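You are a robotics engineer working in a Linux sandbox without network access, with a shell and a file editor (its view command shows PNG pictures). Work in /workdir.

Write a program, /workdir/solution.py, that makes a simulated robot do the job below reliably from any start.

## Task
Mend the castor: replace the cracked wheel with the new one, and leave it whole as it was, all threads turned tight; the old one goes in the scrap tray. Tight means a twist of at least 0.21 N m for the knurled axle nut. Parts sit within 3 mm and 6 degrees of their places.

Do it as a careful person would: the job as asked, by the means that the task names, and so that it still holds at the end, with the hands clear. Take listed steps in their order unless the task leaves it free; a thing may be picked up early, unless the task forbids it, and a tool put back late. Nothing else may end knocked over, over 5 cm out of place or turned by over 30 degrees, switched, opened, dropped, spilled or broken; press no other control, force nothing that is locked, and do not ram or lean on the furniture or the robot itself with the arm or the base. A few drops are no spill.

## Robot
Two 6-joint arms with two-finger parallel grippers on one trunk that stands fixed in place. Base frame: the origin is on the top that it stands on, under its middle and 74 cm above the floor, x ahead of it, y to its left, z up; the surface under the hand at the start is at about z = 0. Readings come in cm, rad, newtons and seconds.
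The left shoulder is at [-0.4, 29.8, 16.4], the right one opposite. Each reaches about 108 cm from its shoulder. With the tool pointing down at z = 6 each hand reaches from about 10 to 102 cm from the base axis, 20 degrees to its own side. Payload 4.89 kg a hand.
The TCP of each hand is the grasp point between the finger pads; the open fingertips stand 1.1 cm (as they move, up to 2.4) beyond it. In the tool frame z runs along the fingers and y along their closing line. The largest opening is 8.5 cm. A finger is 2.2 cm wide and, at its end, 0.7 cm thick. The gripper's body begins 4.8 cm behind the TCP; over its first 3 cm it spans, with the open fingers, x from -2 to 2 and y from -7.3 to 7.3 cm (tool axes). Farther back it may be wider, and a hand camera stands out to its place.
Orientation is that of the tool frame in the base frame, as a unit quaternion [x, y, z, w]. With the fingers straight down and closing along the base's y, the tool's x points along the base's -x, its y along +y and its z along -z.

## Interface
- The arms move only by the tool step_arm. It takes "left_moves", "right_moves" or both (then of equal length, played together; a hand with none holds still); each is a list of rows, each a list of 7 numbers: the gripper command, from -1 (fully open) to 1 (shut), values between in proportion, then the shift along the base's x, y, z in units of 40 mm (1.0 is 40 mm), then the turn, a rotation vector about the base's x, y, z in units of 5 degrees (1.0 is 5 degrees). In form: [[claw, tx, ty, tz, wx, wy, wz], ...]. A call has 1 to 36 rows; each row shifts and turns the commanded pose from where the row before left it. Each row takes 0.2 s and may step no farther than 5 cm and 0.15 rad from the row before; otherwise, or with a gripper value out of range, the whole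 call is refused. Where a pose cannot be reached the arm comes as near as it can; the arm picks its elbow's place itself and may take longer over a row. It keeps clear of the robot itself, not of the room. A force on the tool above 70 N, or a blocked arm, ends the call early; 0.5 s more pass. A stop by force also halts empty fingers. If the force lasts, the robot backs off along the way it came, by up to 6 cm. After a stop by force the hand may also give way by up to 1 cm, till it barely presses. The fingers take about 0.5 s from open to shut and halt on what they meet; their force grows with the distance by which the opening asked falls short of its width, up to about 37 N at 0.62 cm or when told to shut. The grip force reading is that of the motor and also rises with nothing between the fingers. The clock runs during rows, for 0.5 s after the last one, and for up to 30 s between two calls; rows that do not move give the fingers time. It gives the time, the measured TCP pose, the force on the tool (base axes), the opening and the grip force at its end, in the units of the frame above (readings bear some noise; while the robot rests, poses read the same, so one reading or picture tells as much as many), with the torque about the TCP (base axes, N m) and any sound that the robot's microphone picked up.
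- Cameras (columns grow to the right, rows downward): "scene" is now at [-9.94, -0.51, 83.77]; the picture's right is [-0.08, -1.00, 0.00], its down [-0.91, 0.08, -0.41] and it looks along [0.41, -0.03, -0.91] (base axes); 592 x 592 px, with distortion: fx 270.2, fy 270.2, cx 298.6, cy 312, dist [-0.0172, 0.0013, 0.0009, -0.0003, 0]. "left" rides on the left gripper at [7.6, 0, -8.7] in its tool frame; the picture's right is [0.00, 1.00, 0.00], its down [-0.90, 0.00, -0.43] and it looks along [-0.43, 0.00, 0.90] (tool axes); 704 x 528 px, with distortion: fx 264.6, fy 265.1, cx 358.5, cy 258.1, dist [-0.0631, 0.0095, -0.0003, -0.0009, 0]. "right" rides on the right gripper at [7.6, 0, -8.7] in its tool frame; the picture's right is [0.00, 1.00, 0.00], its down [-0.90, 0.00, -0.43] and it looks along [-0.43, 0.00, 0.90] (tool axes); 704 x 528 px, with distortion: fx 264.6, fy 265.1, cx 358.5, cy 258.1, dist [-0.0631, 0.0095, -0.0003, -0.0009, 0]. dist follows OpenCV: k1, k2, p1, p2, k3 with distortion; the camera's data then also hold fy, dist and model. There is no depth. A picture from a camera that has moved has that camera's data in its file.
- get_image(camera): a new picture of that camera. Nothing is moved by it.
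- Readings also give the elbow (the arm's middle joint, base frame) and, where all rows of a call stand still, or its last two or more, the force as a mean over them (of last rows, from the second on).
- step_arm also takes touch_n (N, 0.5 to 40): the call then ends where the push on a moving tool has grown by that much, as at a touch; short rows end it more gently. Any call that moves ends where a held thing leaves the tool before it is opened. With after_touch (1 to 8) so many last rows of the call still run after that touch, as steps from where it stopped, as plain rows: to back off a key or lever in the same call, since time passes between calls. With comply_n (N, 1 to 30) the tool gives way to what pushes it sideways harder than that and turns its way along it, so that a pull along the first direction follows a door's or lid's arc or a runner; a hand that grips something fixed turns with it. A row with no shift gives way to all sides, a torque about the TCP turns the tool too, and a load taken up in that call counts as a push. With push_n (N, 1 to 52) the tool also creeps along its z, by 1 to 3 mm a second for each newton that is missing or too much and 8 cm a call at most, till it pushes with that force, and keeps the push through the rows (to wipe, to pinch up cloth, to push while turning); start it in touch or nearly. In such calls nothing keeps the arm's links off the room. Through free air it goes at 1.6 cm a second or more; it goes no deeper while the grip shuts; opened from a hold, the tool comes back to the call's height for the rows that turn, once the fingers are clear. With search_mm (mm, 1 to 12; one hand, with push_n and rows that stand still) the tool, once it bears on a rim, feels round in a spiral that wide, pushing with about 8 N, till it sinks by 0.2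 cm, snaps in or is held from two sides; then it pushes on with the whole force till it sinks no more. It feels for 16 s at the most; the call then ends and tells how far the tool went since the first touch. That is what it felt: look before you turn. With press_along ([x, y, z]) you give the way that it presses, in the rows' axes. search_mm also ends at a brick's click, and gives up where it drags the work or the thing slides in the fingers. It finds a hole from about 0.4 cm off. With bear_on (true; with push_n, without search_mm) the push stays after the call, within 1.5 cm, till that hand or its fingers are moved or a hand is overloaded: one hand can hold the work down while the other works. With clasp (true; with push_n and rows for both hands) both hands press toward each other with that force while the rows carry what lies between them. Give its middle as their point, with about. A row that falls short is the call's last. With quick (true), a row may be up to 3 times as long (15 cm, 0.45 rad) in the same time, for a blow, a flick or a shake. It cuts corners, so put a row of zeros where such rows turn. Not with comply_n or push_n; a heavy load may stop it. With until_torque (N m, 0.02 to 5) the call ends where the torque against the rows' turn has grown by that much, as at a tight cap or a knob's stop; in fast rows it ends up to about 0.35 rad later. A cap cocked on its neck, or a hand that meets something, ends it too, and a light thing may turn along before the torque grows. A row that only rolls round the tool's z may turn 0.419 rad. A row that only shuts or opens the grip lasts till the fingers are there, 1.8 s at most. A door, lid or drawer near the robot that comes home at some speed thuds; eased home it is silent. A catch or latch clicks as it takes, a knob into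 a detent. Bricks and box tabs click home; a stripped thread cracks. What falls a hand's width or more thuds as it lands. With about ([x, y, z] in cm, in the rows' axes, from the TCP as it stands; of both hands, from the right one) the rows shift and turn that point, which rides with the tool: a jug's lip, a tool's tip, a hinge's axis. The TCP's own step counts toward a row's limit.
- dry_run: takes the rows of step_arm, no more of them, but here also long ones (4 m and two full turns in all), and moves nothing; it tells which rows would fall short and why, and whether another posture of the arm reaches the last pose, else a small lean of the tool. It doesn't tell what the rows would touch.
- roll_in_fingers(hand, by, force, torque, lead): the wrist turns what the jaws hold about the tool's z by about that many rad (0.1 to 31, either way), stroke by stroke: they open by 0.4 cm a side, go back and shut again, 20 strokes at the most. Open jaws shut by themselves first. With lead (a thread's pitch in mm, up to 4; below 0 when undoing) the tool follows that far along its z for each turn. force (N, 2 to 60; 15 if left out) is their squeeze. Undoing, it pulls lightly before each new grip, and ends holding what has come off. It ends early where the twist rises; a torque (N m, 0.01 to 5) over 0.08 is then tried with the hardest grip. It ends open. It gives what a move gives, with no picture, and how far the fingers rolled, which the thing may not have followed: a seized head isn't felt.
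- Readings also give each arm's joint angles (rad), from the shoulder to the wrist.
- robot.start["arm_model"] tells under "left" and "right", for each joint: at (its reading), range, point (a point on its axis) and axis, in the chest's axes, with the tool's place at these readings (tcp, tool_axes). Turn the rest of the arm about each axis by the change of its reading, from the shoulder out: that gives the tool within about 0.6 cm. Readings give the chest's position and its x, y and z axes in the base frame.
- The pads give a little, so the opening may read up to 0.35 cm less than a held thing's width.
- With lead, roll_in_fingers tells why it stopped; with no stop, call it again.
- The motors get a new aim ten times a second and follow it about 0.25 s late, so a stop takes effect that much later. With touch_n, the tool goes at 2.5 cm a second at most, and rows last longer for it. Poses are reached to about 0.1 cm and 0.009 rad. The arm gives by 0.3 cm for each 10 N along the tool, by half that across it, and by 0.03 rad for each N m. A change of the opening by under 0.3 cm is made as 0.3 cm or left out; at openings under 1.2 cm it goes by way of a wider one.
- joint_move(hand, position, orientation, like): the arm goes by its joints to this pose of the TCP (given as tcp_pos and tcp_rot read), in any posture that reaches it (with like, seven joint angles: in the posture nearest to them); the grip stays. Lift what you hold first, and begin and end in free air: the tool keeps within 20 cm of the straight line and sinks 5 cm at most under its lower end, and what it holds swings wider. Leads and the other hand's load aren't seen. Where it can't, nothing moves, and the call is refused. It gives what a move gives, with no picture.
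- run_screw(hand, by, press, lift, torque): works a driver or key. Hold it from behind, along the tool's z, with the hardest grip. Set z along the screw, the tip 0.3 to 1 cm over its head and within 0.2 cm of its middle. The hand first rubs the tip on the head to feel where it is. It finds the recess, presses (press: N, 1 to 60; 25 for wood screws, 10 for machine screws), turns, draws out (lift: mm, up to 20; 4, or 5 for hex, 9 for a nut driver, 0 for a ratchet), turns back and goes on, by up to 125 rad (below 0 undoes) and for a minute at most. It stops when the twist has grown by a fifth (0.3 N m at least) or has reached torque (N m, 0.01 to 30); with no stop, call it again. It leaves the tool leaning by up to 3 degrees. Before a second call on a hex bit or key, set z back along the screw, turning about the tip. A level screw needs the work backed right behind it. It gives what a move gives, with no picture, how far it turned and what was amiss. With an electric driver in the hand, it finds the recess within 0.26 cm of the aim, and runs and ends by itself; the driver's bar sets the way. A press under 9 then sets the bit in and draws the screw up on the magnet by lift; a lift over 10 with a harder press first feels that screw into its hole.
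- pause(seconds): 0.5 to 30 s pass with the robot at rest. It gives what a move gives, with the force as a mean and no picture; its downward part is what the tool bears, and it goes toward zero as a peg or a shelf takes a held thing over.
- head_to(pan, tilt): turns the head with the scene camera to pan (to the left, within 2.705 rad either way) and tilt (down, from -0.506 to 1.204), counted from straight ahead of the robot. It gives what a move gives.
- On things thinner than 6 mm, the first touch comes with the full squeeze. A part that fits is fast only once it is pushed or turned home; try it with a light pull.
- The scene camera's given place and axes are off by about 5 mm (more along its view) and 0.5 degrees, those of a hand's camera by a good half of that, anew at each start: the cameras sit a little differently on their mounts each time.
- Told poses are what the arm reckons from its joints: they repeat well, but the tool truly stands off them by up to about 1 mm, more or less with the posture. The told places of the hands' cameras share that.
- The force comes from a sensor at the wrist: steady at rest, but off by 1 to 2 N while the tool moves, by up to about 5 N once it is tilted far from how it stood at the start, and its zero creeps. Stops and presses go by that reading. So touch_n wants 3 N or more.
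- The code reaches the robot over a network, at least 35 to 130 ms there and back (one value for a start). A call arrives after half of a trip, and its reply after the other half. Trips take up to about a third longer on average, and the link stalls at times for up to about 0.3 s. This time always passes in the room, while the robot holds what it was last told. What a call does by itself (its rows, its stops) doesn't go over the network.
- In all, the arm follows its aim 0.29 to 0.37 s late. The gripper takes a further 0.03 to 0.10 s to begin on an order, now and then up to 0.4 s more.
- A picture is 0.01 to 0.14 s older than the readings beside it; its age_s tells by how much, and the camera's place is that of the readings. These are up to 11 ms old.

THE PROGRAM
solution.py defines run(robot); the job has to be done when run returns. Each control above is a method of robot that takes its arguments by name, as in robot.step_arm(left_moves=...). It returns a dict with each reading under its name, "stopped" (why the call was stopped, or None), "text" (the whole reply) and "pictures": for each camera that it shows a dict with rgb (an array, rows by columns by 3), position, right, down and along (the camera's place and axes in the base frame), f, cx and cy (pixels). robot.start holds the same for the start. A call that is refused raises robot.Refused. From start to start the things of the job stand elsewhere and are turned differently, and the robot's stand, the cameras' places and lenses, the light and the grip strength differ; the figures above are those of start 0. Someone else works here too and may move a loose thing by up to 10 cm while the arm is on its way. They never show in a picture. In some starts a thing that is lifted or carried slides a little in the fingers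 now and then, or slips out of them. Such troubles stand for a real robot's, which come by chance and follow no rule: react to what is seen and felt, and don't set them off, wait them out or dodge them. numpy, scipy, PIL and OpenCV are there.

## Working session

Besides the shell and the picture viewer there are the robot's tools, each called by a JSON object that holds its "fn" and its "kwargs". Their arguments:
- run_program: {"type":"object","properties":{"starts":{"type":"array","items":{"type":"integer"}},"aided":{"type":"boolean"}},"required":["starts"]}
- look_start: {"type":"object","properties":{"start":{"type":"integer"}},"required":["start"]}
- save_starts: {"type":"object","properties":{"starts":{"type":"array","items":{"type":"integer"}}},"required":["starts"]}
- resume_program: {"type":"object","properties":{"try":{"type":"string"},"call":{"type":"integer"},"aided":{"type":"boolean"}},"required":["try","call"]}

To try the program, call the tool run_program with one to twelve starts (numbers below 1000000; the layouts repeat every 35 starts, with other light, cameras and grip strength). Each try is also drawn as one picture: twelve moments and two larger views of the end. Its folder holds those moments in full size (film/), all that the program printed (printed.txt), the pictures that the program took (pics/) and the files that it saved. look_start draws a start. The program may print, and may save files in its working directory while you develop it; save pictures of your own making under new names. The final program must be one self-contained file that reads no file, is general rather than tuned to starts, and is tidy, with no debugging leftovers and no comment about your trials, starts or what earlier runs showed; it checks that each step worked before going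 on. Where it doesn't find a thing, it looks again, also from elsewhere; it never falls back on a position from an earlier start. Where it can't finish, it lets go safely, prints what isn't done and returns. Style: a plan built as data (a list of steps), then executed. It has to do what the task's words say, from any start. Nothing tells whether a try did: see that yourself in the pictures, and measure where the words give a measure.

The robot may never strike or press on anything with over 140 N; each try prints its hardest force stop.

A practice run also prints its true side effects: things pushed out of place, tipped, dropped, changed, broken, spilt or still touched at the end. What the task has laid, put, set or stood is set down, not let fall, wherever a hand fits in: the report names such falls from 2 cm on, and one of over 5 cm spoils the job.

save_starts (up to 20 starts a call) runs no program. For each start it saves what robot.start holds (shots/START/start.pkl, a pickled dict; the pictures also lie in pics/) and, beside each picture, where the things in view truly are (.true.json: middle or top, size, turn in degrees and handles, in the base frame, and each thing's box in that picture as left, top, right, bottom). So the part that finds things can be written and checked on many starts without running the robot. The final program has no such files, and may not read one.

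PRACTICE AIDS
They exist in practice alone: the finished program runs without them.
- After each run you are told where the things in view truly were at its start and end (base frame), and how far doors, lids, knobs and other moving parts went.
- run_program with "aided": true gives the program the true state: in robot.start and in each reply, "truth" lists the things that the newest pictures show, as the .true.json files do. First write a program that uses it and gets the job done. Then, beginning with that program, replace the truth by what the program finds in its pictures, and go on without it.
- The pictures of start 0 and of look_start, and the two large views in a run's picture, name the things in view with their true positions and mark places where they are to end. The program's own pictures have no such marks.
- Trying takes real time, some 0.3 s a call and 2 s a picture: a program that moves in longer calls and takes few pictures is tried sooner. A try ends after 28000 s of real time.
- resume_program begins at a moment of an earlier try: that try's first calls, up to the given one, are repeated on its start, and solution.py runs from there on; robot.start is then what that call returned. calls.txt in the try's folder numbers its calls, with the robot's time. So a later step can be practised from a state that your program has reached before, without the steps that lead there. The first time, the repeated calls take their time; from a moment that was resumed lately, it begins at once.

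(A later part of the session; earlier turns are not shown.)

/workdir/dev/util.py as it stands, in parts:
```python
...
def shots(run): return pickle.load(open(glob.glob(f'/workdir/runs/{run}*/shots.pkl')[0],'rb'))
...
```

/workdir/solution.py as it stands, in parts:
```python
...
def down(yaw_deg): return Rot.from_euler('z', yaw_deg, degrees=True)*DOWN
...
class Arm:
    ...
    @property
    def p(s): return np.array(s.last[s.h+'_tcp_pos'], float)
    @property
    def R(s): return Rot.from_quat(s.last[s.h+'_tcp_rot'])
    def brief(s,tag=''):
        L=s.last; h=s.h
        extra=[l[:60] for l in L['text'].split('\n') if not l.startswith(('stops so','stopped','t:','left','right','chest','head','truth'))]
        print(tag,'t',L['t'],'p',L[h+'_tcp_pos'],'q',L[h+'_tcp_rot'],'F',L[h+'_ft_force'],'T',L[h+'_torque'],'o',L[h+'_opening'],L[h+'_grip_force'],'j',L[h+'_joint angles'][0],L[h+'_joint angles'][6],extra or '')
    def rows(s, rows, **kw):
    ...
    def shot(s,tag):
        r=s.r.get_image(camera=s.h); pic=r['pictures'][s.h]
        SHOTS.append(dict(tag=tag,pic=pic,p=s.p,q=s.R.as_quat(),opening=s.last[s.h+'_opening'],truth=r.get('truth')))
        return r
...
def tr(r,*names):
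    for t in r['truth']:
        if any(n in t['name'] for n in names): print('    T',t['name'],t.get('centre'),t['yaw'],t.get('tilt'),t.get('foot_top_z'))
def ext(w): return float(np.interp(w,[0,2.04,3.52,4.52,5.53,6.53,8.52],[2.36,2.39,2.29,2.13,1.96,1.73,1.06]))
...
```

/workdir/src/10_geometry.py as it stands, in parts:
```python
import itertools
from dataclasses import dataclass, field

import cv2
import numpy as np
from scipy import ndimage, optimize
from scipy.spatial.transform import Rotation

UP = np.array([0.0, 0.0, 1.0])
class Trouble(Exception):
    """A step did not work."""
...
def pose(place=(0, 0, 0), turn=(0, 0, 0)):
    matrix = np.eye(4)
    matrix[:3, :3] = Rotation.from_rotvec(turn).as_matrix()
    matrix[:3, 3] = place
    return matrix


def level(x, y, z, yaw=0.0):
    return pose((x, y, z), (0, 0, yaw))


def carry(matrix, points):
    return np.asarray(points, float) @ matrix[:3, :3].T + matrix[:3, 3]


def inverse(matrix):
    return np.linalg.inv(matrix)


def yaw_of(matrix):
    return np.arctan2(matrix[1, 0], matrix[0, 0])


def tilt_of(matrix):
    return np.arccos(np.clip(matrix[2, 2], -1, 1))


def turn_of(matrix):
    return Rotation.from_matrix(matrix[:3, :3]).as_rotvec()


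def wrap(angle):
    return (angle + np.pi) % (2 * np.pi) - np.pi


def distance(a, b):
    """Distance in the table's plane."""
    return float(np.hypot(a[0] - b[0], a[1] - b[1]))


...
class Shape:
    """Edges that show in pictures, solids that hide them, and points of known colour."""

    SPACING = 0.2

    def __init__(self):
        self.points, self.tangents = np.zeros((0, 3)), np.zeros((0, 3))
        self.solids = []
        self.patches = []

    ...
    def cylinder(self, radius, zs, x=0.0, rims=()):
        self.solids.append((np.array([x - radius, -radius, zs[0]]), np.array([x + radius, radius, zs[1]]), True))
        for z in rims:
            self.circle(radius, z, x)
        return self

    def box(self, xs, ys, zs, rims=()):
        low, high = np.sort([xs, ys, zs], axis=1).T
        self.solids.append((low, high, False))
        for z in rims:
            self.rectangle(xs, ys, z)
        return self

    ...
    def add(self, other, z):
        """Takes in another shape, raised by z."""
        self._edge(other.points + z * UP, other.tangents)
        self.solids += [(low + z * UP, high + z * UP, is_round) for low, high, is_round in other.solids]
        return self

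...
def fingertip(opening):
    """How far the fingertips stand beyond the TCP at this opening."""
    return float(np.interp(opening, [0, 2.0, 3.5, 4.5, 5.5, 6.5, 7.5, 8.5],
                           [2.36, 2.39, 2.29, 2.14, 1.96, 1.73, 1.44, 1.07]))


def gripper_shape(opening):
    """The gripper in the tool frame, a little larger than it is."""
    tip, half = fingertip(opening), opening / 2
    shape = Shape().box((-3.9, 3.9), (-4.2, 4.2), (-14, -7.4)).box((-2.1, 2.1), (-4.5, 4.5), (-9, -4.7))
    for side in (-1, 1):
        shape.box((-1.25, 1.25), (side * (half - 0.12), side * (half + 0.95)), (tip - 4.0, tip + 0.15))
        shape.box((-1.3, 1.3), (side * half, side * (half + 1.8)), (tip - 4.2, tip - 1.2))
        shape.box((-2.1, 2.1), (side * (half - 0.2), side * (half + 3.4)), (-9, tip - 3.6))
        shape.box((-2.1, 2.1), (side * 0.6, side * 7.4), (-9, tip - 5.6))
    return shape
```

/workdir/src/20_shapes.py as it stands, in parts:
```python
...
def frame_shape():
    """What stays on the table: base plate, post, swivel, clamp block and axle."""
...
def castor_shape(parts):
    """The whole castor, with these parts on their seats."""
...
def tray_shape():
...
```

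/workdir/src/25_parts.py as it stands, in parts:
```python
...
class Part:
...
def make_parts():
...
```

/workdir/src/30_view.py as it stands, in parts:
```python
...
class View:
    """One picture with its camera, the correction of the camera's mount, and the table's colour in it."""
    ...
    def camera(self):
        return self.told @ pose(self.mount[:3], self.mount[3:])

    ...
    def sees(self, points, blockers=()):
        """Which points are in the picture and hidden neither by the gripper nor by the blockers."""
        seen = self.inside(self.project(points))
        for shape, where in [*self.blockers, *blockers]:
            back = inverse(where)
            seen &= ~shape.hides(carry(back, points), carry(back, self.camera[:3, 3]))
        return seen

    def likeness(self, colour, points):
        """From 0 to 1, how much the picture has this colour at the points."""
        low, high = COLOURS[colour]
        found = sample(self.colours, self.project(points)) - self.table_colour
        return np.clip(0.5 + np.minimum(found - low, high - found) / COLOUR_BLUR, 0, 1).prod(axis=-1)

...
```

```bash
cd /workdir && python3 - <<'E'
p='src/10_geometry.py'; s=open(p).read()
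i=s.index('def gripper_shape')
s=s[:i]+'''def gripper_shape(opening):
    """The gripper, a little larger than it is, in the hand's frame: the tool's, turned so that z is up."""
    tip, half = -fingertip(opening), opening / 2
    shape = Shape().box((-3.9, 3.9), (-4.2, 4.2), (7.4, 14)).box((-2.1, 2.1), (-4.5, 4.5), (4.7, 9))
    for side in (-1, 1):
        shape.box((-1.25, 1.25), (side * (half - 0.12), side * (half + 0.95)), (tip - 0.15, tip + 4.0))
        shape.box((-1.3, 1.3), (side * half, side * (half + 1.8)), (tip + 1.2, tip + 4.2))
        shape.box((-2.1, 2.1), (side * (half - 0.2), side * (half + 3.4)), (tip + 3.6, 9))
        shape.box((-2.1, 2.1), (side * 0.6, side * 7.4), (tip + 5.6, 9))
    return shape


def hand_shape(opening):
    """The gripper with its camera and the wrist."""
    return gripper_shape(opening).box((-11, 0), (-3.2, 3.2), (6.2, 14)).cylinder(6.5, (14, 30))
'''
s=s.replace("from scipy import ndimage, optimize\n","from scipy import ndimage, optimize, spatial\n")
s=s.replace("from dataclasses import dataclass, field\n","from dataclasses import dataclass\n")
s=s.replace('''def carry(matrix''','''def at_height(matrix, z):
    return level(0, 0, z - matrix[2, 3]) @ matrix


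def raised(matrix, by):
    return level(0, 0, by) @ matrix


def carry(matrix''')
s=s.replace('''def distance(a, b):
    """Distance in the table's plane."""
    return float(np.hypot(a[0] - b[0], a[1] - b[1]))''','''def distance(a, b):
    """Distance between two poses in the table's plane."""
    return float(np.hypot(*(a - b)[:2, 3]))''')
open(p,'w').write(s)
E
cat > src/40_table.py <<'E'


# ---------------------------------------------------------------- the table

class Table:
    """Where bare table has been seen, and where something unknown stands, which counts as tall."""

    TALL = 28.0

    def __init__(self):
        self.cells = np.moveaxis(np.mgrid[-15:100, -80:81, 0:1], 0, -1)[:, :, 0].astype(float)
        self.bare = np.zeros(self.cells.shape[:2], bool)
        self.covered = self.bare.copy()

    def note(self, view, things):
        """Takes in a view; things are the (shape, pose) of what is known to be there."""
        cells = self.cells.reshape(-1, 3)
        seen = view.sees(cells, things).reshape(self.bare.shape)
        bare = view.likeness("table", self.cells) > 0.5
        self.bare |= seen & bare
        self.covered |= seen & ~bare

    def columns(self, things):
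        """All that stands in the hand's way, as (x, y, height)."""
        known = np.vstack([carry(where, shape.columns()) for shape, where in things])
        unknown = self.cells[ndimage.binary_opening(self.covered & ~self.bare, np.ones((3, 3)))]
        apart = spatial.cKDTree(known[:, :2]).query(unknown[:, :2])[0] > 2.5
        return np.vstack([known, unknown[apart] + self.TALL * UP])

    def room(self, things, points):
        """How far points are from anything but bare table, and from anything that is high."""
        columns = self.columns(things)
        holes = self.cells[ndimage.binary_opening(~self.bare, np.ones((2, 2)))]
        return [spatial.cKDTree(others[:, :2]).query(points[..., :2])[0]
                for others in (np.vstack([columns, holes]), columns[columns[:, 2] > 6])]
E
cat > src/50_arm.py <<'E'


# ---------------------------------------------------------------- an arm

class Camera:
    """Keeps what is known of one camera from picture to picture."""

    def __init__(self, robot, name):
        self.robot, self.name = robot, name
        self.mount = np.zeros(6)
        self.table_colour = None

    def look(self, blockers=()):
        picture = self.robot.get_image(camera=self.name)["pictures"][self.name]
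        view = View(picture, self.mount, self.table_colour, blockers)
        self.table_colour = view.table_colour
        return view


class Arm:
    FLIP = pose(turn=(0, np.pi, 0))
    WRIST_OFFSET = 13.3      # of the hand from the plane in which the arm folds
    ROLL_LIMIT = 2.9

    def __init__(self, robot, side):
        self.robot, self.side = robot, side
        self.sign = 1 if side == "left" else -1
        self.state = robot.start
        self.base = np.add(robot.start["arm_model"][side]["point"][0], robot.start["chest position"])[:2]
        self.camera = Camera(robot, side)
        self.claw = -1.0

    def reading(self, name):
        return np.array(self.state[f"{self.side}_{name}"], float)

    @property
    def hand(self):
        return pose(self.reading("tcp_pos"), Rotation.from_quat(self.reading("tcp_rot")).as_rotvec()) @ self.FLIP

    @property
    def opening(self):
        return float(self.reading("opening"))

    def look(self):
        return self.camera.look([(gripper_shape(self.opening), self.hand)])

    def polar(self, hand):
        """A pose as the arm's heading, the reach, the height and the wrist's roll."""
        x, y = hand[:2, 3] - self.base
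        reach = max(np.hypot(x, y), self.WRIST_OFFSET)
        heading = np.arctan2(y, x) + self.sign * np.arcsin(self.WRIST_OFFSET / reach)
        return np.array([heading, reach, hand[2, 3], wrap(yaw_of(hand) - heading)])

    def from_polar(self, heading, reach, z, roll):
        bearing = heading - self.sign * np.arcsin(self.WRIST_OFFSET / reach)
        return level(*(self.base + reach * np.array([np.cos(bearing), np.sin(bearing)])), z, heading + roll)

    def rolled(self, hand, roll):
        """The same place with the wrist at this roll."""
        return level(*hand[:3, 3], self.polar(hand)[0] + np.clip(roll, -self.ROLL_LIMIT, self.ROLL_LIMIT))

    def arc(self, start, goal, count=10):
        """Poses that lead round the arm's base and keep the wrist within its range."""
        first, last = self.polar(start), self.polar(goal)
        return [self.from_polar(*between) for between in np.linspace(first, last, count + 1)[1:-1]] + [goal]

    def rows(self, poses, step=4.0, turn=0.14):
        rows, here = [], self.hand
        for there in poses:
            shift, spin = (there - here)[:3, 3], turn_of(there @ inverse(here))
            count = int(max(np.linalg.norm(shift) / step, np.linalg.norm(spin) / turn)) + 1
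            rows += [[self.claw, *(shift / 4 / count).tolist(), *(np.degrees(spin) / 5 / count).tolist()]] * count
            here = there
        return rows

    def play(self, rows, **options):
        """Runs rows; tells whether the touch or the twist that the options ask for ended them."""
        for first in range(0, len(rows), 36):
            self.state = self.robot.step_arm(**{f"{self.side}_moves": rows[first:first + 36]}, **options)
            why = self.state["stopped"]
            if why and options and "asked" in why:
                return True
            if why:
                raise Trouble(why)
        return False

    def move(self, *poses):
        self.play(self.rows(poses))
        if np.linalg.norm((self.hand - poses[-1])[:3, 3]) > 1.0:
            raise Trouble("the arm fell short of its aim")

    def feel(self, goal, step=0.2, force=4.0):
        """Moves slowly; tells whether the hand touched something on the way."""
        return self.play(self.rows([goal], step), touch_n=force)

    def settle(self, goal):
        """Goes to a pose as exactly as the arm can."""
        self.move(goal)
        for _ in range(3):
            error = inverse(self.hand) @ goal
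            if np.linalg.norm(error[:2, 3]) < 0.04 and np.linalg.norm(turn_of(error)) < 0.005:
                break
            self.move(self.hand @ pose(0.7 * error[:3, 3], 0.7 * turn_of(error)))

    def roll(self, angle, per_row=0.4, **options):
        count = int(abs(angle) / per_row) + 1
        spin = np.degrees(self.hand[:3, 2] * angle / count) / 5
        return self.play([[self.claw, 0.0, 0.0, 0.0, *spin.tolist()]] * count, **options)

    def jaws(self, opening):
        self.claw = float(np.clip(1 - opening / 4.25, -1, 1))
        self.play([[self.claw] + [0.0] * 6] * 2)

    def reaches(self, poses):
        rows = self.rows(poses, step=60, turn=1.5)
        return "every row is in reach" in self.robot.dry_run(**{f"{self.side}_moves": rows})["text"]
E
cat > src/60_job.py <<'E'


# ---------------------------------------------------------------- the job

CRUISE = 18.0            # TCP height at which a held part clears the castor
HIGH = 32.0              # TCP height at which the hand clears everything on the table
AXLE_TIP = 11.65
PITCH = 0.125
STROKE = 5.2
PLAY = 1.3               # how much wider than a part the jaws open for it
AGREEMENT = 0.35         # share of a shape's edges that a picture must bear out


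def turns(count, period=2 * np.pi):
    return np.arange(count) * period / count


class Job:
    def __init__(self, robot):
        self.robot = robot
        self.scene = Camera(robot, "scene")
        self.arms = {side: Arm(robot, side) for side in ("left", "right")}
        self.arm = None
        self.table = Table()
        self.parts = make_parts()
        self.tray = Part("scrap tray", tray_shape(), 0, 0, 0, is_round=False, place="table")
        self.frame = frame_shape()
        self.castor = None
        self.held = None
        self.in_hand = None

    # ------------------------------------------------------------ what is where

    def seat(self, part):
        return raised(self.castor, part.seat)

    def things(self, but=None):
        """Shape and pose of all that is known to stand on the table."""
        return [(self.frame, self.castor)] + [
            (thing.shape, thing.where) for thing in [self.tray, *self.parts.values()]
            if thing is not but and thing.where is not None and thing.place != "hand"]

    def whole_castor(self):
        return castor_shape([part for part in self.parts.values() if part.place == "axle"])

    def look(self):
        view = self.arm.look()
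        if self.held:
            view.blockers.append((self.held.shape, self.arm.hand @ self.in_hand))
        return view

    def refine(self, thing, views, guess, span=12):
        """Fits a thing that lies level to the views: its pose, and how well they agree."""
        spread = (0.5, 0.5, 1e-6 if thing.is_round else 0.1)
        return align(thing.shape, views, lambda v: guess @ level(v[0], v[1], 0, v[2]), spread, span,
                     self.things(but=thing))

    def locate(self, thing, view, radius=16.0, others=()):
        """Looks for a thing on the table, within radius of its last place; None if the view doesn't show it."""
        middle = self.castor if thing.where is None else thing.where
        yaws = (0.0,) if thing.is_round else turns(48)
        step = max(min(thing.shape.columns()[:, 1].max() / 5, 0.6), 0.3)
        found = []
        for merit, guess in search(thing.shape, [view, *others], middle[:2, 3], radius, yaws, step, count=4):
            if all(distance(guess, where) > 3 for _, where in self.things(but=thing)):
                where, agreement = self.refine(thing, [view], guess)
                if agreement > AGREEMENT and merit > 0.45:
                    found.append((agreement * merit - 0.002 * distance(where, middle), where))
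        return max(found, key=lambda entry: entry[0])[1] if found else None

    def lookouts(self, thing):
        """Poses from which to look for a thing, the nearest to its last place first."""
        last = self.castor if thing.where is None else thing.where
        spots = [self.arm.from_polar(self.arm.polar(self.castor)[0] + aside, reach, HIGH, roll)
                 for aside, reach, roll in ((0, 35, 0), (0.7, 46, 0), (-0.7, 46, 0), (0, 35, 1.6), (0, 35, -1.6),
                                            (-0.7, 46, 2.8), (0.7, 46, 2.8), (0, 35, 2.8))]
        return sorted(spots, key=lambda spot: distance(spot, last))

    def hunt(self, thing):
        """Searches the whole table for a thing."""
        for lookout in self.lookouts(thing):
            if self.arm.reaches(self.route(lookout)):
                self.travel(lookout)
                view = self.look()
                where = self.locate(thing, view, radius=60.0)
                if where is not None:
                    thing.where = where
                    self.table.note(view, self.things())
                    return
        raise Trouble(f"the {thing.name} is nowhere to be seen")

    # ------------------------------------------------------------ moving about

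    def gap(self, hand, opening, columns):
        """The hand's least sideways distance from what stands on the table."""
        near = columns[np.abs(columns[:, :2] - hand[:2, 3]).max(axis=1) < 20]
        return hand_shape(opening).gap(carry(inverse(hand), near))

    def route(self, goal):
        """Up, across and down to a pose; across at the lowest height that is clear."""
        start, columns = self.arm.hand, self.table.columns(self.things())
        for height in (CRUISE, HIGH):
            ends = [at_height(end, max(end[2, 3], height)) for end in (start, goal)]
            across = self.arm.arc(*ends, count=int(distance(start, goal) / 4 + abs(
                self.arm.polar(goal)[3] - self.arm.polar(start)[3]) / 0.4) + 1)
            if all(self.gap(hand, self.arm.opening, columns) > 1.5 for hand in across[:-1]):
                break
        return [ends[0], *across, goal]

    def travel(self, goal):
        up, *across, down = self.route(goal)
        if up[2, 3] > self.arm.hand[2, 3] + 0.5:
            self.arm.move(up)
        self.arm.move(*across)
        if down[2, 3] < self.arm.hand[2, 3] - 0.5:
            self.arm.move(down)

    def best_pose(self, poses, opening, but, wanted=2.5):
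        """The first of the hand's poses that it reaches and that leaves it room, else the roomiest."""
        columns = self.table.columns(self.things(but))
        gaps = [min(self.gap(hand, opening, columns), wanted) for hand in poses]
        for index in np.argsort(-np.array(gaps), kind="stable"):
            if gaps[index] > 0 and self.arm.reaches(self.route(poses[index])):
                return poses[index]
        raise Trouble("no pose with room for the hand is in reach")

    def round_about(self, hand):
        """The pose with all rolls of the wrist, the least turned first."""
        rolls = sorted(np.linspace(-2.8, 2.8, 15), key=lambda roll: abs(roll - self.arm.polar(hand)[3]))
        return [hand] + [self.arm.rolled(hand, roll) for roll in rolls]

    # ------------------------------------------------------------ getting ready

    def find_castor(self):
        """Finds the castor roughly, and with it the arm that is to work."""
        pan, tilt = self.robot.start["head pan, tilt"]
        views = [arm.look() for arm in self.arms.values()]
        for aside in (0.0, 0.4, -0.4):
            if aside:
                self.robot.head_to(pan=pan + aside, tilt=tilt - 0.1)
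            views = [self.scene.look(), *views]
            found = search(self.whole_castor(), views[:1], (35, 0), 60, turns(48), step=0.6)
            if found and found[0][0] > 0.55:
                self.castor = found[0][1]
                self.arm = self.arms["left" if self.castor[1, 3] > 0 else "right"]
                self.first_views = views
                return
        raise Trouble("the castor is nowhere to be seen")

    def park_other_arm(self):
        arm = next(arm for arm in self.arms.values() if arm is not self.arm)
        lifted = raised(arm.hand, 6)
        arm.move(lifted, *arm.arc(lifted, arm.from_polar(-arm.sign * 0.8, 30, 62, 0)))

    def survey(self):
        """Looks over the table from above the castor."""
        lifted = at_height(self.arm.hand, max(self.arm.hand[2, 3], HIGH + 2))
        self.arm.move(lifted, *self.arm.arc(lifted, at_height(self.castor, HIGH)))
        view, whole = self.look(), self.whole_castor()
        found = search(whole, [view], self.castor[:2, 3], 8, turns(96), step=0.3)
        if not found:
            raise Trouble("the hand's camera doesn't show the castor")
        self.castor, agreement = align(whole, [view], lambda v: found[0][1] @ level(v[0], v[1], 0, v[2]),
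                                       (1, 1, 0.1))
        self.first_views += [view, self.scene.look()]
        for part in self.parts.values():
            if part.place == "axle":
                part.where = self.seat(part)
        for thing in (self.tray, self.parts["new wheel"]):
            thing.where = self.locate(thing, view, radius=55.0)
        for seen in self.first_views:
            self.table.note(seen, self.things())
        for thing in (self.tray, self.parts["new wheel"]):
            if thing.where is None:
                self.hunt(thing)

    def measure_castor(self):
        """Fits the castor's place and the camera's mount together to views from four sides."""
        views = []
        for roll in (2.34, 0.78, -0.78, -2.34):
            self.travel(self.arm.rolled(at_height(self.castor, CRUISE - 1), roll))
            views.append(self.look())
        rough, mount = raised(self.castor, AXLE_TIP), self.arm.camera.mount

        def placing(values):
            mount[:] = values[:6]
            return raised(np.eye(4), 0) @ rough @ pose((*values[6:8], 0), values[8:]) @ level(0, 0, -AXLE_TIP)

        fitted, agreement = align(self.whole_castor(), views, placing,
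                                  [0.3] * 3 + [0.008] * 3 + [0.5, 0.5, 0.004, 0.004, 0.05], span=18)
        if agreement < 0.45:
            raise Trouble("the close views of the castor don't agree")
        self.castor = level(*carry(fitted, AXLE_TIP * UP)[:2], 0, yaw_of(fitted))
        for part in self.parts.values():
            if part.place == "axle":
                part.where = self.seat(part)

    # ------------------------------------------------------------ holding a part

    def grip(self, part):
        self.arm.jaws(0)
        if not -0.45 < self.arm.opening - part.width < 0.25:
            self.arm.jaws(part.width + PLAY)
            raise Trouble(f"the jaws didn't shut on the {part.name}")
        self.held, self.in_hand = part, inverse(part.grip)
        part.place = "hand"

    def let_go(self, place, where):
        part = self.held
        self.arm.jaws(part.width + PLAY)
        self.held, part.place, part.where = None, place, where

    def check_hold(self):
        """Measures how the part lies in the hand."""
        part, hand, view = self.held, self.arm.hand, self.arm.look()
        about = level(part.grip_x, 0, part.bite)
        guess = hand @ self.in_hand @ about
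        spread = (0.3, 0.3, 0.15, 0.02, 0.02, 1e-6 if part.is_round else 0.03)
        where, agreement = align(part.shape, [view], lambda v: guess @ pose(v[:3], v[3:]) @ inverse(about),
                                 spread, span=18)
        if agreement < AGREEMENT or not -0.45 < self.arm.opening - part.width < 0.25:
            raise Trouble(f"the {part.name} isn't seen in the hand")
        self.in_hand = inverse(hand) @ where

    def hand_for(self, where):
        """The hand's pose that brings the held part to this pose."""
        part, hand = self.held, where @ inverse(self.in_hand)
        turned = level(0, 0, 0, yaw_of(where if part.is_round else hand))
        return level(*(where[:3, 3] - carry(turned, self.in_hand[:3, 3])), yaw_of(turned))

    def lower_round(self, part, hand):
        """Lowers the open fingers round a part; for a thin one, until they feel what it lies on."""
        if part.bite < 0.15:
            if not self.arm.feel(raised(hand, -0.5), step=0.1):
                raise Trouble(f"the fingers didn't feel what the {part.name} lies on")
            too_high = self.arm.hand[2, 3] - hand[2, 3]
            self.arm.move(raised(self.arm.hand, 0.2))
        else:
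            self.arm.feel(hand, step=0.3)
            too_high = self.arm.hand[2, 3] - hand[2, 3]
        if too_high > 0.3:
            raise Trouble(f"the fingers met something above the {part.name}")

    def take_off(self, part):
        hand = self.seat(part) @ part.grip
        if part.bite < 0.15:
            hand = hand @ level(0, 0, 0, self.arm.sign * np.pi / 2)
        self.arm.jaws(part.width + PLAY)
        self.travel(at_height(hand, CRUISE))
        self.arm.settle(at_height(hand, max(hand[2, 3] + part.height - part.bite + 0.5, AXLE_TIP + 0.5)))
        self.lower_round(part, hand)
        self.grip(part)
        self.draw_off()

    def draw_off(self):
        hand = self.arm.hand
        if self.arm.feel(at_height(hand, AXLE_TIP + 0.3 + self.held.grip[2, 3]), step=0.5, force=15):
            raise Trouble(f"the {self.held.name} sticks on the axle")
        self.arm.move(at_height(hand, CRUISE))
        self.check_hold()

    def pick_up(self, part):
        self.arm.jaws(part.width + PLAY)
        hand = None
        for look in range(6):
            if hand is None:
                hand = part.where @ part.grip
                hand = self.best_pose(self.round_about(level(*hand[:3, 3], yaw_of(self.castor)))
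                                      if part.is_round else [hand], part.width + PLAY, part)
                self.travel(at_height(hand, CRUISE))
            view = self.look()
            where = self.locate(part, view)
            if where is None:
                self.hunt(part)
                hand = None
                continue
            moved, part.where = distance(where, part.where), where
            self.table.note(view, self.things())
            if moved > 1.5:
                hand = None
                continue
            hand = level(*(where @ part.grip)[:3, 3], yaw_of(hand if part.is_round else where))
            hover = raised(hand, part.height - part.bite + 1.5)
            if self.arm.hand[2, 3] < hover[2, 3] + 1:
                break
            self.arm.move(hover)
        else:
            raise Trouble(f"the {part.name} doesn't stay in one place")
        self.arm.settle(raised(hand, part.height - part.bite + 0.5))
        self.lower_round(part, hand)
        self.grip(part)
        self.arm.move(at_height(self.arm.hand, CRUISE))
        self.check_hold()

    # ------------------------------------------------------------ putting a part somewhere

    def set_down(self, where, place):
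        """Lowers the held part until it stands, and lets go of it."""
        hand, part = self.hand_for(where), self.held
        self.arm.move(raised(hand, 5.5))
        touched = self.arm.feel(raised(hand, 0.8), step=0.5) or self.arm.feel(raised(hand, -0.8), step=0.15)
        if not touched or self.arm.hand[2, 3] - hand[2, 3] > 0.4:
            raise Trouble(f"the {part.name} didn't come to stand where it should")
        self.let_go(place, where)
        self.arm.move(at_height(self.arm.hand, CRUISE))

    def free_places(self, part):
        """Poses for a part on bare table with room round them, the handiest first."""
        grips = self.table.cells[::2, ::2].reshape(-1, 3)
        reach = np.hypot(*(grips[:, :2] - self.arm.base).T)
        grips = grips[(reach > 29) & (reach < 68)]
        turned = level(0, 0, 0, yaw_of(self.castor)) @ level(-part.grip_x, 0, 0)
        outline_points = np.vstack([np.zeros(3), carry(turned, part.shape.columns()[::3])])
        clear, from_high = self.table.room(self.things(), grips[:, None] + outline_points)
        cost = np.hypot(*(grips[:, :2] - self.castor[:2, 3]).T)
        cost += 6 * np.maximum(5.5 - clear.min(axis=1), 0) + 6 * np.maximum(14 - from_high[:, 0], 0)
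        usable = (clear.min(axis=1) > 3) & (from_high[:, 0] > 11)
        return [level(*grip) @ turned for grip in grips[usable][cost[usable].argsort()]]

    def is_bare(self, view, part, where):
        around = np.mgrid[-2:2.1:1, -2:2.1:1, 0:1].reshape(3, -1).T
        points = (carry(where, part.shape.columns()[::3] * (1, 1, 0))[:, None] + around).reshape(-1, 3)
        points = points[view.sees(points, self.things())]
        return (view.likeness("table", points) < 0.3).sum() <= 0.01 * len(points)

    def lay_aside(self, part):
        refused = []
        for where in self.free_places(part):
            if len(refused) > 12:
                break
            if any(distance(where, other) < 6 for other in refused):
                continue
            hand = self.hand_for(where)
            if self.arm.reaches(self.route(hand)):
                self.travel(at_height(hand, CRUISE))
                self.check_hold()
                if self.is_bare(self.look(), part, where):
                    self.set_down(where, "table")
                    return self.check_lies(part)
            refused.append(where)
        raise Trouble(f"there is no free place for the {part.name}")

    def check_lies(self, part):
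        where, agreement = self.refine(part, [self.look()], part.where)
        if agreement < AGREEMENT:
            raise Trouble(f"the {part.name} isn't seen where it was put")
        part.where = where

    def scrap(self, part):
        for look in range(4):
            spots = [self.tray.where @ level(x, y, 0.4) for x, y in
                     [(0, 0), *itertools.product((-1.3, 0, 1.3), repeat=2)]]
            poses = [hand for spot in spots for hand in
                     self.round_about(level(*(spot @ part.grip)[:3, 3], yaw_of(self.castor)))[:8]]
            hand = self.best_pose(poses, part.width + PLAY, self.tray, wanted=1.5)
            self.travel(at_height(hand, CRUISE))
            self.check_hold()
            where = self.locate(self.tray, self.look())
            if where is None:
                self.hunt(self.tray)
                continue
            moved, self.tray.where = where[:2, 3] - self.tray.where[:2, 3], where
            if np.hypot(*moved) < 1.5:
                self.set_down(level(*(hand[:2, 3] + moved), 0.4, yaw_of(hand)), "tray")
                return self.check_lies(part)
        raise Trouble("the scrap tray doesn't stay in one place")

    def thread_on(self, part, depth, yaw):
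        """Brings the held part over the axle and lowers it until its foot is at this height."""
        goal = level(*self.castor[:2, 3], depth, yaw)
        self.travel(at_height(self.hand_for(goal), CRUISE))
        self.check_hold()
        hand = self.hand_for(goal)
        self.arm.settle(raised(hand, AXLE_TIP + 0.6 - depth))
        touched = self.arm.feel(raised(hand, -0.5), force=6)
        short = self.arm.hand[2, 3] - hand[2, 3]
        print("   thread_on", part.name, touched, round(short, 2))
        if not touched or short > 0.15:
            raise Trouble(f"the {part.name} didn't go down the axle")

    def fit(self, part):
        self.thread_on(part, part.seat, yaw_of(self.castor))
        self.let_go("axle", self.seat(part))
        self.arm.move(at_height(self.arm.hand, CRUISE))
        self.check_lies(part)

    # ------------------------------------------------------------ the thread

    def unscrew(self, nut):
        hand = self.arm.rolled(self.seat(nut) @ nut.grip, -STROKE / 2)
        self.arm.jaws(nut.width + PLAY)
        self.travel(at_height(hand, CRUISE))
        self.arm.settle(raised(hand, nut.height))
        self.lower_round(nut, hand)
        for stroke in range(1, 13):
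            self.grip(nut)
            self.arm.roll(STROKE)
            risen = self.arm.rolled(raised(hand, min(stroke * STROKE / (2 * np.pi) * PITCH, 0.9)), STROKE / 2)
            if not self.arm.feel(raised(risen, 0.7), step=0.1, force=5):
                return self.draw_off()
            self.arm.move(risen)
            self.let_go("axle", nut.where)
            self.arm.roll(-STROKE)
            self.arm.move(self.arm.rolled(risen, -STROKE / 2))
        raise Trouble("the nut doesn't come off")

    def screw_on(self, nut):
        self.thread_on(nut, 11.4, yaw_of(self.arm.rolled(self.castor, STROKE / 2)))

    def clear(self):
        self.arm.move(at_height(self.arm.hand, HIGH))
E
cat > src/70_plan.py <<'E'


# ---------------------------------------------------------------- the plan

ABOVE_THE_WHEEL = ["washer", "fork plate", "thread guard", "outer wheel", "brake block"]

PLAN = [
    ("find_castor",), ("park_other_arm",), ("survey",), ("measure_castor",),
    ("unscrew", "nut"), ("lay_aside", "nut"),
    *[(action, name) for name in ABOVE_THE_WHEEL for action in ("take_off", "lay_aside")],
    ("take_off", "cracked wheel"), ("scrap", "cracked wheel"),
    *[(action, name) for name in ["new wheel", *ABOVE_THE_WHEEL[::-1]] for action in ("pick_up", "fit")],
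    ("pick_up", "nut"), ("screw_on", "nut"),
]
E
cat > dev/harness.py <<'E'


# ================================================================ dev harness
import pickle, time, traceback, os
np.set_printoptions(precision=3, suppress=True, linewidth=220)
class Spy:
    """Logs each call."""
    def __init__(s, robot): s.r=robot; s.start=robot.start; s.n=0; s.Refused=robot.Refused; s.side='right'; s.shots=[]; s.tag=''; s.last=robot.start; s.truth={}
    def __getattr__(s, name):
        if name.startswith('__'): raise AttributeError(name)
        f=getattr(s.r,name)
        def call(**kw):
            s.n+=1
            L=f(**kw)
            for k in kw:
                if k.endswith('_moves'): s.side=k[:-6]
            h=s.side
            for t in L.get('truth') or []: s.truth[t['name']]=t
            if name=='get_image':
                c=kw['camera']; pic=dict(L['pictures'][c]); hh=c if c!='scene' else h
                pic['rgb']=np.asarray(pic['rgb'])[:,:,:3].astype(np.uint8)
                s.shots.append(dict(tag=f'{s.n} {s.tag}',cam=c,pic=pic,p=s.last[hh+'_tcp_pos'],q=s.last[hh+'_tcp_rot'],opening=s.last[hh+'_opening'],truth=L.get('truth')))
                print(f'  #{s.n} image {c} (shot {len(s.shots)-1})')
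            elif name=='dry_run':
                if 'every row is in reach' not in L['text']: print(f'  #{s.n} dry',L['text'][:200].replace('\n',' '))
            else:
                s.last=L
                T=pose(L[h+'_tcp_pos'],Rotation.from_quat(L[h+'_tcp_rot']).as_rotvec())@Arm.FLIP
                extra=[l[:150] for l in L['text'].split('\n') if l and not l.startswith(('stops so','stopped','t:','left','right','chest','head','truth'))]
                opts={k:v for k,v in kw.items() if not k.endswith('_moves')}
                print(f"  #{s.n} t{L['t']:.0f} {h[0]}{len(kw.get(h+'_moves',[]))}",opts or '',L[h+'_tcp_pos'],f'yaw {yaw_of(T):.3f} tilt {tilt_of(T):.3f} F',L[h+'_ft_force'],'T',L[h+'_torque'],'o',L[h+'_opening'],(L['stopped'] or '')[:70],extra or '')
            return L
        return call
_align=align
def align(shape,views,placing,spread,*a,**k):
    first=placing(np.zeros(len(spread))); w,q=_align(shape,views,placing,spread,*a,**k); d=inverse(first)@w
    print('     align',w[:3,3],f'yaw {yaw_of(w):.3f} agree {q:.2f} change',d[:3,3],turn_of(d))
    return w,q
_search=search
def search(*a,**k):
    f=_search(*a,**k); print('     search',[(round(m,2),np.round(w[:2,3],1).tolist()) for m,w in f]); return f
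class Pk(pickle.Pickler):
    def persistent_id(s,o): return 'robot' if isinstance(o,Spy) else None
    def reducer_override(s,o):
        if isinstance(o,type) and o.__name__ in ('Job','Arm','Camera','Table','Part','Shape','View'): return (str,(o.__name__,))
        return NotImplemented
def freeze(o,seen):
    if isinstance(o,Spy): return ('robot',)
    if type(o).__name__ in ('Job','Arm','Camera','Table','Part','Shape'):
        if id(o) in seen: return ('ref',id(o))
        seen[id(o)]=1
        return ('obj',id(o),type(o).__name__,{k:freeze(v,seen) for k,v in o.__dict__.items() if k not in('first_views','state')})
    if isinstance(o,dict): return ('dict',{k:freeze(v,seen) for k,v in o.items()})
    if isinstance(o,list): return ('list',[freeze(v,seen) for v in o])
    if isinstance(o,tuple): return ('tuple',[freeze(v,seen) for v in o])
    return ('raw',o)
def thaw(f,spy,seen):
    k=f[0]
    if k=='robot': return spy
    if k=='ref': return seen[f[1]]
    if k=='obj':
        o=object.__new__(globals()[f[2]]); seen[f[1]]=o
        for a,v in f[3].items(): o.__dict__[a]=thaw(v,spy,seen)
        if f[2]=='Arm': o.state=spy.start
        return o
    if k=='dict': return {a:thaw(v,spy,seen) for a,v in f[1].items()}
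    if k=='list': return [thaw(v,spy,seen) for v in f[1]]
    if k=='tuple': return tuple(thaw(v,spy,seen) for v in f[1])
    return f[1]
def tr(spy,*names):
    for n,t in spy.truth.items():
        if any(k in n for k in names): print('     TRUTH',n,t.get('centre') or t.get('top'),t.get('yaw'),t.get('tilt'),t.get('foot_top_z'))
E
cat > dev/main1.py <<'E'
def run(robot):
    spy=Spy(robot); states={}
    try:
        job=Job(spy)
        for i,(action,*names) in enumerate(PLAN):
            print('STEP',i,action,names,'after call',spy.n); spy.tag=' '.join([action,*names])
            states[i]=(spy.n,freeze(job,{}))
            getattr(job,action)(*[job.parts[n] for n in names])
            if names: tr(spy,names[0])
            if job.held: print('     in hand',(job.in_hand@job.held.grip)[:3,3],turn_of(job.in_hand))
            if action=='measure_castor': print('mount',job.arm.camera.mount,'castor',job.castor[:2,3],yaw_of(job.castor))
        states[len(PLAN)]=(spy.n,freeze(job,{})); print('END after call',spy.n)
    except Exception: traceback.print_exc(); print(traceback.format_exc())
    finally:
        pickle.dump(spy.shots,open('shots.pkl','wb')); pickle.dump(states,open('states.pkl','wb'))
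E
cat > build.sh <<'E'
#!/bin/bash
cd /workdir
if [ $# = 0 ]; then cat src/*.py > solution.py; else cat src/*.py dev/harness.py "$@" > solution.py; fi
python3 -m py_compile solution.py && wc -l solution.py
E
chmod +x build.sh; ./build.sh dev/main1.py; sed -i 's/T=np.eye(4); T\[:3,:3\]=Rotation.from_quat(s\[.q.\]).as_matrix(); T\[:3,3\]=s\[.p.\]/T=pose(s["p"],Rotation.from_quat(s["q"]).as_rotvec())@Arm.FLIP/' dev/util.py; grep -n FLIP dev/util.py; head -30 runs/007_start0/calls.txt; grep -m3 STOP runs/007_start0/printed.txt
```

```text
1148 solution.py
11:    T=pose(s["p"],Rotation.from_quat(s["q"]).as_rotvec())@Arm.FLIP
1 2.2 s step_arm
2 5.5 s step_arm
3 5.6 s dry_run
4 7.6 s step_arm
5 8.5 s step_arm
6 9.9 s step_arm
7 15.0 s step_arm
8 16.2 s pause
9 17.1 s step_arm
10 18.7 s step_arm
11 22.3 s step_arm
12 23.5 s pause
13 24.5 s step_arm
14 26.1 s step_arm
15 29.2 s step_arm
16 30.3 s pause
17 31.3 s step_arm
18 32.9 s step_arm
19 35.9 s step_arm
20 37.0 s pause
21 38.0 s step_arm
22 39.6 s step_arm
23 42.2 s step_arm
24 43.3 s pause
25 44.3 s step_arm
26 45.8 s step_arm
27 48.1 s step_arm
28 49.2 s pause
29 50.2 s step_arm
30 51.7 s step_arm
STOP stopped in row 2 (right hand): the held thing left the tool; the commanded pose is now the measured one
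STOP stopped in row 10 (right hand): the force on the tool changed by as much as was asked; the commanded pose now lies on the row's line, as far along as the tool got
STOP stopped in row 4 (right hand): the force on the tool passed its limit at 70 N (the readings are from after the stop); the commanded pose is now the measured one
```

```bash
cd /workdir && python3 - <<'E'
p='src/50_arm.py'; s=open(p).read()
s=s.replace('''        self.claw = -1.0

    def reading''','''        self.claw = -1.0
        self.aim = self.hand

    def reading''')
i=s.index('    def rows('); j=s.index('    def jaws(')
s=s[:i]+'''    def rows(self, poses, step=4.0, turn=0.14):
        rows, here = [], self.aim
        for there in poses:
            shift, spin = (there - here)[:3, 3], turn_of(there @ inverse(here))
            count = int(max(np.linalg.norm(shift) / step, np.linalg.norm(spin) / turn)) + 1
            rows += [[self.claw, *(shift / 4 / count).tolist(), *(np.degrees(spin) / 5 / count).tolist()]] * count
            here = there
        return rows

    def play(self, rows, goal, **options):
        """Runs rows that lead to the goal; tells whether the touch or twist that options ask for ended them."""
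        for first in range(0, len(rows), 36):
            self.state = self.robot.step_arm(**{f"{self.side}_moves": rows[first:first + 36]}, **options)
            why = self.state["stopped"]
            if why:
                way = (goal - self.aim)[:3, 3]
                share = (self.hand - self.aim)[:3, 3] @ way / max(way @ way, 1e-9)
                self.aim = level(*(share * way)) @ self.aim if "row's line" in why else self.hand
                if options and "asked" in why:
                    return True
                raise Trouble(why)
        self.aim = goal
        return False

    def move(self, *poses):
        for way in (poses, poses[-1:]):
            self.play(self.rows(way), way[-1])
            if np.linalg.norm((self.hand - self.aim)[:3, 3]) < 0.5:
                return
            self.aim = self.hand
        raise Trouble("the arm fell short of its aim")

    def go_to_height(self, z):
        self.move(at_height(self.aim, z))

    def feel_to_height(self, z, step=0.2, force=4.0):
        """Moves slowly up or down; tells whether the hand touched something on the way."""
        goal = at_height(self.aim, z)
        return self.play(self.rows([goal], step), goal, touch_n=force)

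    def settle(self, goal):
        """Comes down to a pose in stages, each of which makes up for the error of the last."""
        self.move(raised(goal, 0.6))
        for above in (0.3, 0.0):
            error = inverse(self.hand) @ at_height(goal, self.hand[2, 3])
            self.move(at_height(self.aim @ pose(0.8 * error[:3, 3], 0.8 * turn_of(error)), goal[2, 3] + above))

    def roll(self, angle, per_row=0.4, **options):
        count = int(abs(angle) / per_row) + 1
        spin = np.degrees(self.aim[:3, 2] * angle / count) / 5
        return self.play([[self.claw, 0.0, 0.0, 0.0, *spin.tolist()]] * count,
                         self.aim @ level(0, 0, 0, angle), **options)

'''+s[j:]
s=s.replace("self.play([[self.claw] + [0.0] * 6] * 2)","self.play([[self.claw] + [0.0] * 6] * 2, self.aim)")
open(p,'w').write(s)
p='src/60_job.py'; s=open(p).read()
s=s.replace("start, columns = self.arm.hand,","start, columns = self.arm.aim,")
s=s.replace('''            if not self.arm.feel(raised(hand, -0.5), step=0.1):''','''            if not self.arm.feel_to_height(hand[2, 3] - 0.5, step=0.1):''')
s=s.replace("self.arm.move(raised(self.arm.hand, 0.2))","self.arm.move(raised(self.arm.aim, 0.2))")
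s=s.replace("self.arm.feel(hand, step=0.3)","self.arm.feel_to_height(hand[2, 3], step=0.3)")
s=s.replace('''        hand = self.arm.hand
        if self.arm.feel(at_height(hand, AXLE_TIP + 0.3 + self.held.grip[2, 3]), step=0.5, force=15):''','''        if self.arm.feel_to_height(AXLE_TIP + 0.8 + self.held.grip[2, 3], step=0.5, force=15):''')
s=s.replace("self.arm.move(at_height(hand, CRUISE))","self.arm.go_to_height(CRUISE)")
s=s.replace("self.arm.move(at_height(self.arm.hand, CRUISE))","self.arm.go_to_height(CRUISE)")
s=s.replace("self.arm.move(at_height(self.arm.hand, HIGH))","self.arm.go_to_height(HIGH)")
s=s.replace("touched = self.arm.feel(raised(hand, 0.8), step=0.5) or self.arm.feel(raised(hand, -0.8), step=0.15)","touched = (self.arm.feel_to_height(hand[2, 3] + 0.8, step=0.5)\n                   or self.arm.feel_to_height(hand[2, 3] - 0.8, step=0.15))")
s=s.replace("self.arm.feel(raised(hand, -0.5), force=6)","self.arm.feel_to_height(hand[2, 3] - 0.5, force=6)")
s=s.replace('''            risen = self.arm.rolled(raised(hand, min(stroke * STROKE / (2 * np.pi) * PITCH, 0.9)), STROKE / 2)
            if not self.arm.feel(raised(risen, 0.7), step=0.1, force=5):
                return self.draw_off()
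            self.arm.move(risen)
            self.let_go("axle", nut.where)
            self.arm.roll(-STROKE)
            self.arm.move(self.arm.rolled(risen, -STROKE / 2))
''','''            risen = hand[2, 3] + min(stroke * STROKE / (2 * np.pi) * PITCH, 0.9)
            if not self.arm.feel_to_height(risen + 0.7, step=0.1, force=5):
                return self.draw_off()
            self.arm.go_to_height(risen)
            self.let_go("axle", nut.where)
            self.arm.roll(-STROKE)
''')
s=s.replace("lifted = raised(arm.hand, 6)","lifted = raised(arm.aim, 6)").replace("lifted = at_height(self.arm.hand, max(self.arm.hand[2, 3], HIGH + 2))","lifted = at_height(self.arm.aim, max(self.arm.aim[2, 3], HIGH + 2))")
s=s.replace("raised(np.eye(4), 0) @ ","")
open(p,'w').write(s)
E
./build.sh dev/main1.py
```

```text
1158 solution.py
```

{"fn": "run_program", "kwargs": {"starts": [0], "aided": true}}

```text
start 0: the program ran to its end; ended at 184 s after 103 calls; force stops 0; side effects: none; picture: runs/010_start0/film.png
truly, at the start (base frame, cm): new wheel middle [55.9, -29.0, 1.4], turned -50.0 degrees; brake block middle [29.1, -14.7, 6.0], turned -45.0 degrees; outer wheel middle [28.3, -15.6, 7.7], turned -45.0 degrees; thread guard middle [28.3, -15.6, 8.8], turned -45.0 degrees; fork plate middle [31.0, -12.8, 10.2], turned -45.0 degrees; thick washer middle [28.3, -15.6, 10.4], turned -45.0 degrees; knurled axle nut middle [28.3, -15.6, 11.4], turned -45.0 degrees; cracked wheel middle [28.3, -15.6, 4.3], turned -45.0 degrees; scrap tray top [8.1, 13.1, 0.4], turned -45.0 degrees; leaflet middle [50.8, 2.6, 13.3], turned -48.0 degrees
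truly, at the end (base frame, cm): new wheel middle [55.9, -29.0, 1.4], turned -50.0 degrees; brake block middle [29.1, -14.7, 6.0], turned -45.0 degrees; outer wheel middle [28.3, -15.6, 7.7], turned -45.0 degrees; thread guard middle [28.3, -15.6, 8.8], turned -45.0 degrees; fork plate middle [31.0, -12.8, 10.2], turned -45.0 degrees; thick washer middle [40.3, -28.6, 0.5], turned 39.0 degrees; knurled axle nut middle [16.9, -0.2, 0.8], turned -27.0 degrees; cracked wheel middle [28.3, -15.6, 4.3], turned -45.0 degrees; scrap tray top [8.1, 13.1, 0.4], turned -45.0 degrees; leaflet middle [50.8, 2.6, 13.3], turned -48.0 degrees
.002 F [0.1, 0.2, 1.7] T [-0.05, 0.04, 0.01] o 4.0 stopped in row 15 (right hand): the force on the tool changed by as mu 
  #97 t174 r1  [28.14, -15.38, 12.5] yaw -0.790 tilt 0.002 F [0.0, 0.2, 1.0] T [-0.03, 0.01, 0.0] o 4.0  
  #98 t176 r2  [28.14, -15.38, 12.5] yaw -0.790 tilt 0.002 F [0.2, 0.6, 0.6] T [-0.09, 0.05, -0.01] o 2.56  
  #99 t177 r5 {'touch_n': 15} [28.14, -15.43, 14.84] yaw -0.790 tilt 0.003 F [-0.5, 0.6, 0.1] T [-0.08, -0.06, -0.01] o 2.56  
  #100 t178 r1  [28.13, -15.43, 17.94] yaw -0.790 tilt 0.003 F [0.1, 0.1, 0.2] T [0.0, 0.01, 0.0] o 2.56  
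  #101 image right (shot 14)
     align [ 28.248 -15.416  15.527] yaw -0.790 agree 0.67 change [0.076 0.1   0.014] [ 0.001 -0.009  0.   ]
     TRUTH thick washer [28.3, -15.5, 15.8] -45.0 0 [15.5, 16.0]
     in hand [0.053 0.096 0.014] [ 0.001 -0.009  0.   ]
STEP 7 lay_aside ['washer'] after call 101
  #103 t184 r22  [40.96, -30.13, 17.96] yaw 0.782 tilt 0.007 F [0.2, 0.3, 0.8] T [-0.04, 0.04, 0.0] o 0.0 stopped in row 22 (right hand): the held thing left the tool; the comm ['heard: thud']
Traceback (most recent call last):
  File "solution.py", line 1151, in run
    getattr(job,action)(*[job.parts[n] for n in names])
    ~~~~~~~~~~~~~~~~~~~^^^^^^^^^^^^^^^^^^^^^^^^^^^^^^^^
  File "solution.py", line 982, in lay_aside
    self.travel(at_height(hand, CRUISE))
    ~~~~~~~~~~~^^^^^^^^^^^^^^^^^^^^^^^^^
  File "solution.py", line 761, in travel
    self.arm.move(*across)
    ~~~~~~~~~~~~~^^^^^^^^^
  File "solution.py", line 614, in move
    self.play(self.rows(way), way[-1])
    ~~~~~~~~~^^^^^^^^^^^^^^^^^^^^^^^^^
  File "solution.py", line 608, in play
    raise Trouble(why)
<run_path>.Trouble: stopped in row 22 (right hand): the held thing left the tool; the commanded pose is now the measured one
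Traceback (most recent call last):
  File "solution.py", line 1151, in run
    getattr(job,action)(*[job.parts[n] for n in names])
    ~~~~~~~~~~~~~~~~~~~^^^^^^^^^^^^^^^^^^^^^^^^^^^^^^^^
  File "solution.py", line 982, in lay_aside
    self.travel(at_height(hand, CRUISE))
    ~~~~~~~~~~~^^^^^^^^^^^^^^^^^^^^^^^^^
  File "solution.py", line 761, in travel
    self.arm.move(*across)
    ~~~~~~~~~~~~~^^^^^^^^^
  File "solution.py", line 614, in move
    self.play(self.rows(way), way[-1])
    ~~~~~~~~~^^^^^^^^^^^^^^^^^^^^^^^^^
  File "solution.py", line 608, in play
    raise Trouble(why)
<run_path>.Trouble: stopped in row 22 (right hand): the held thing left the tool; the commanded pose is now the measured one
```

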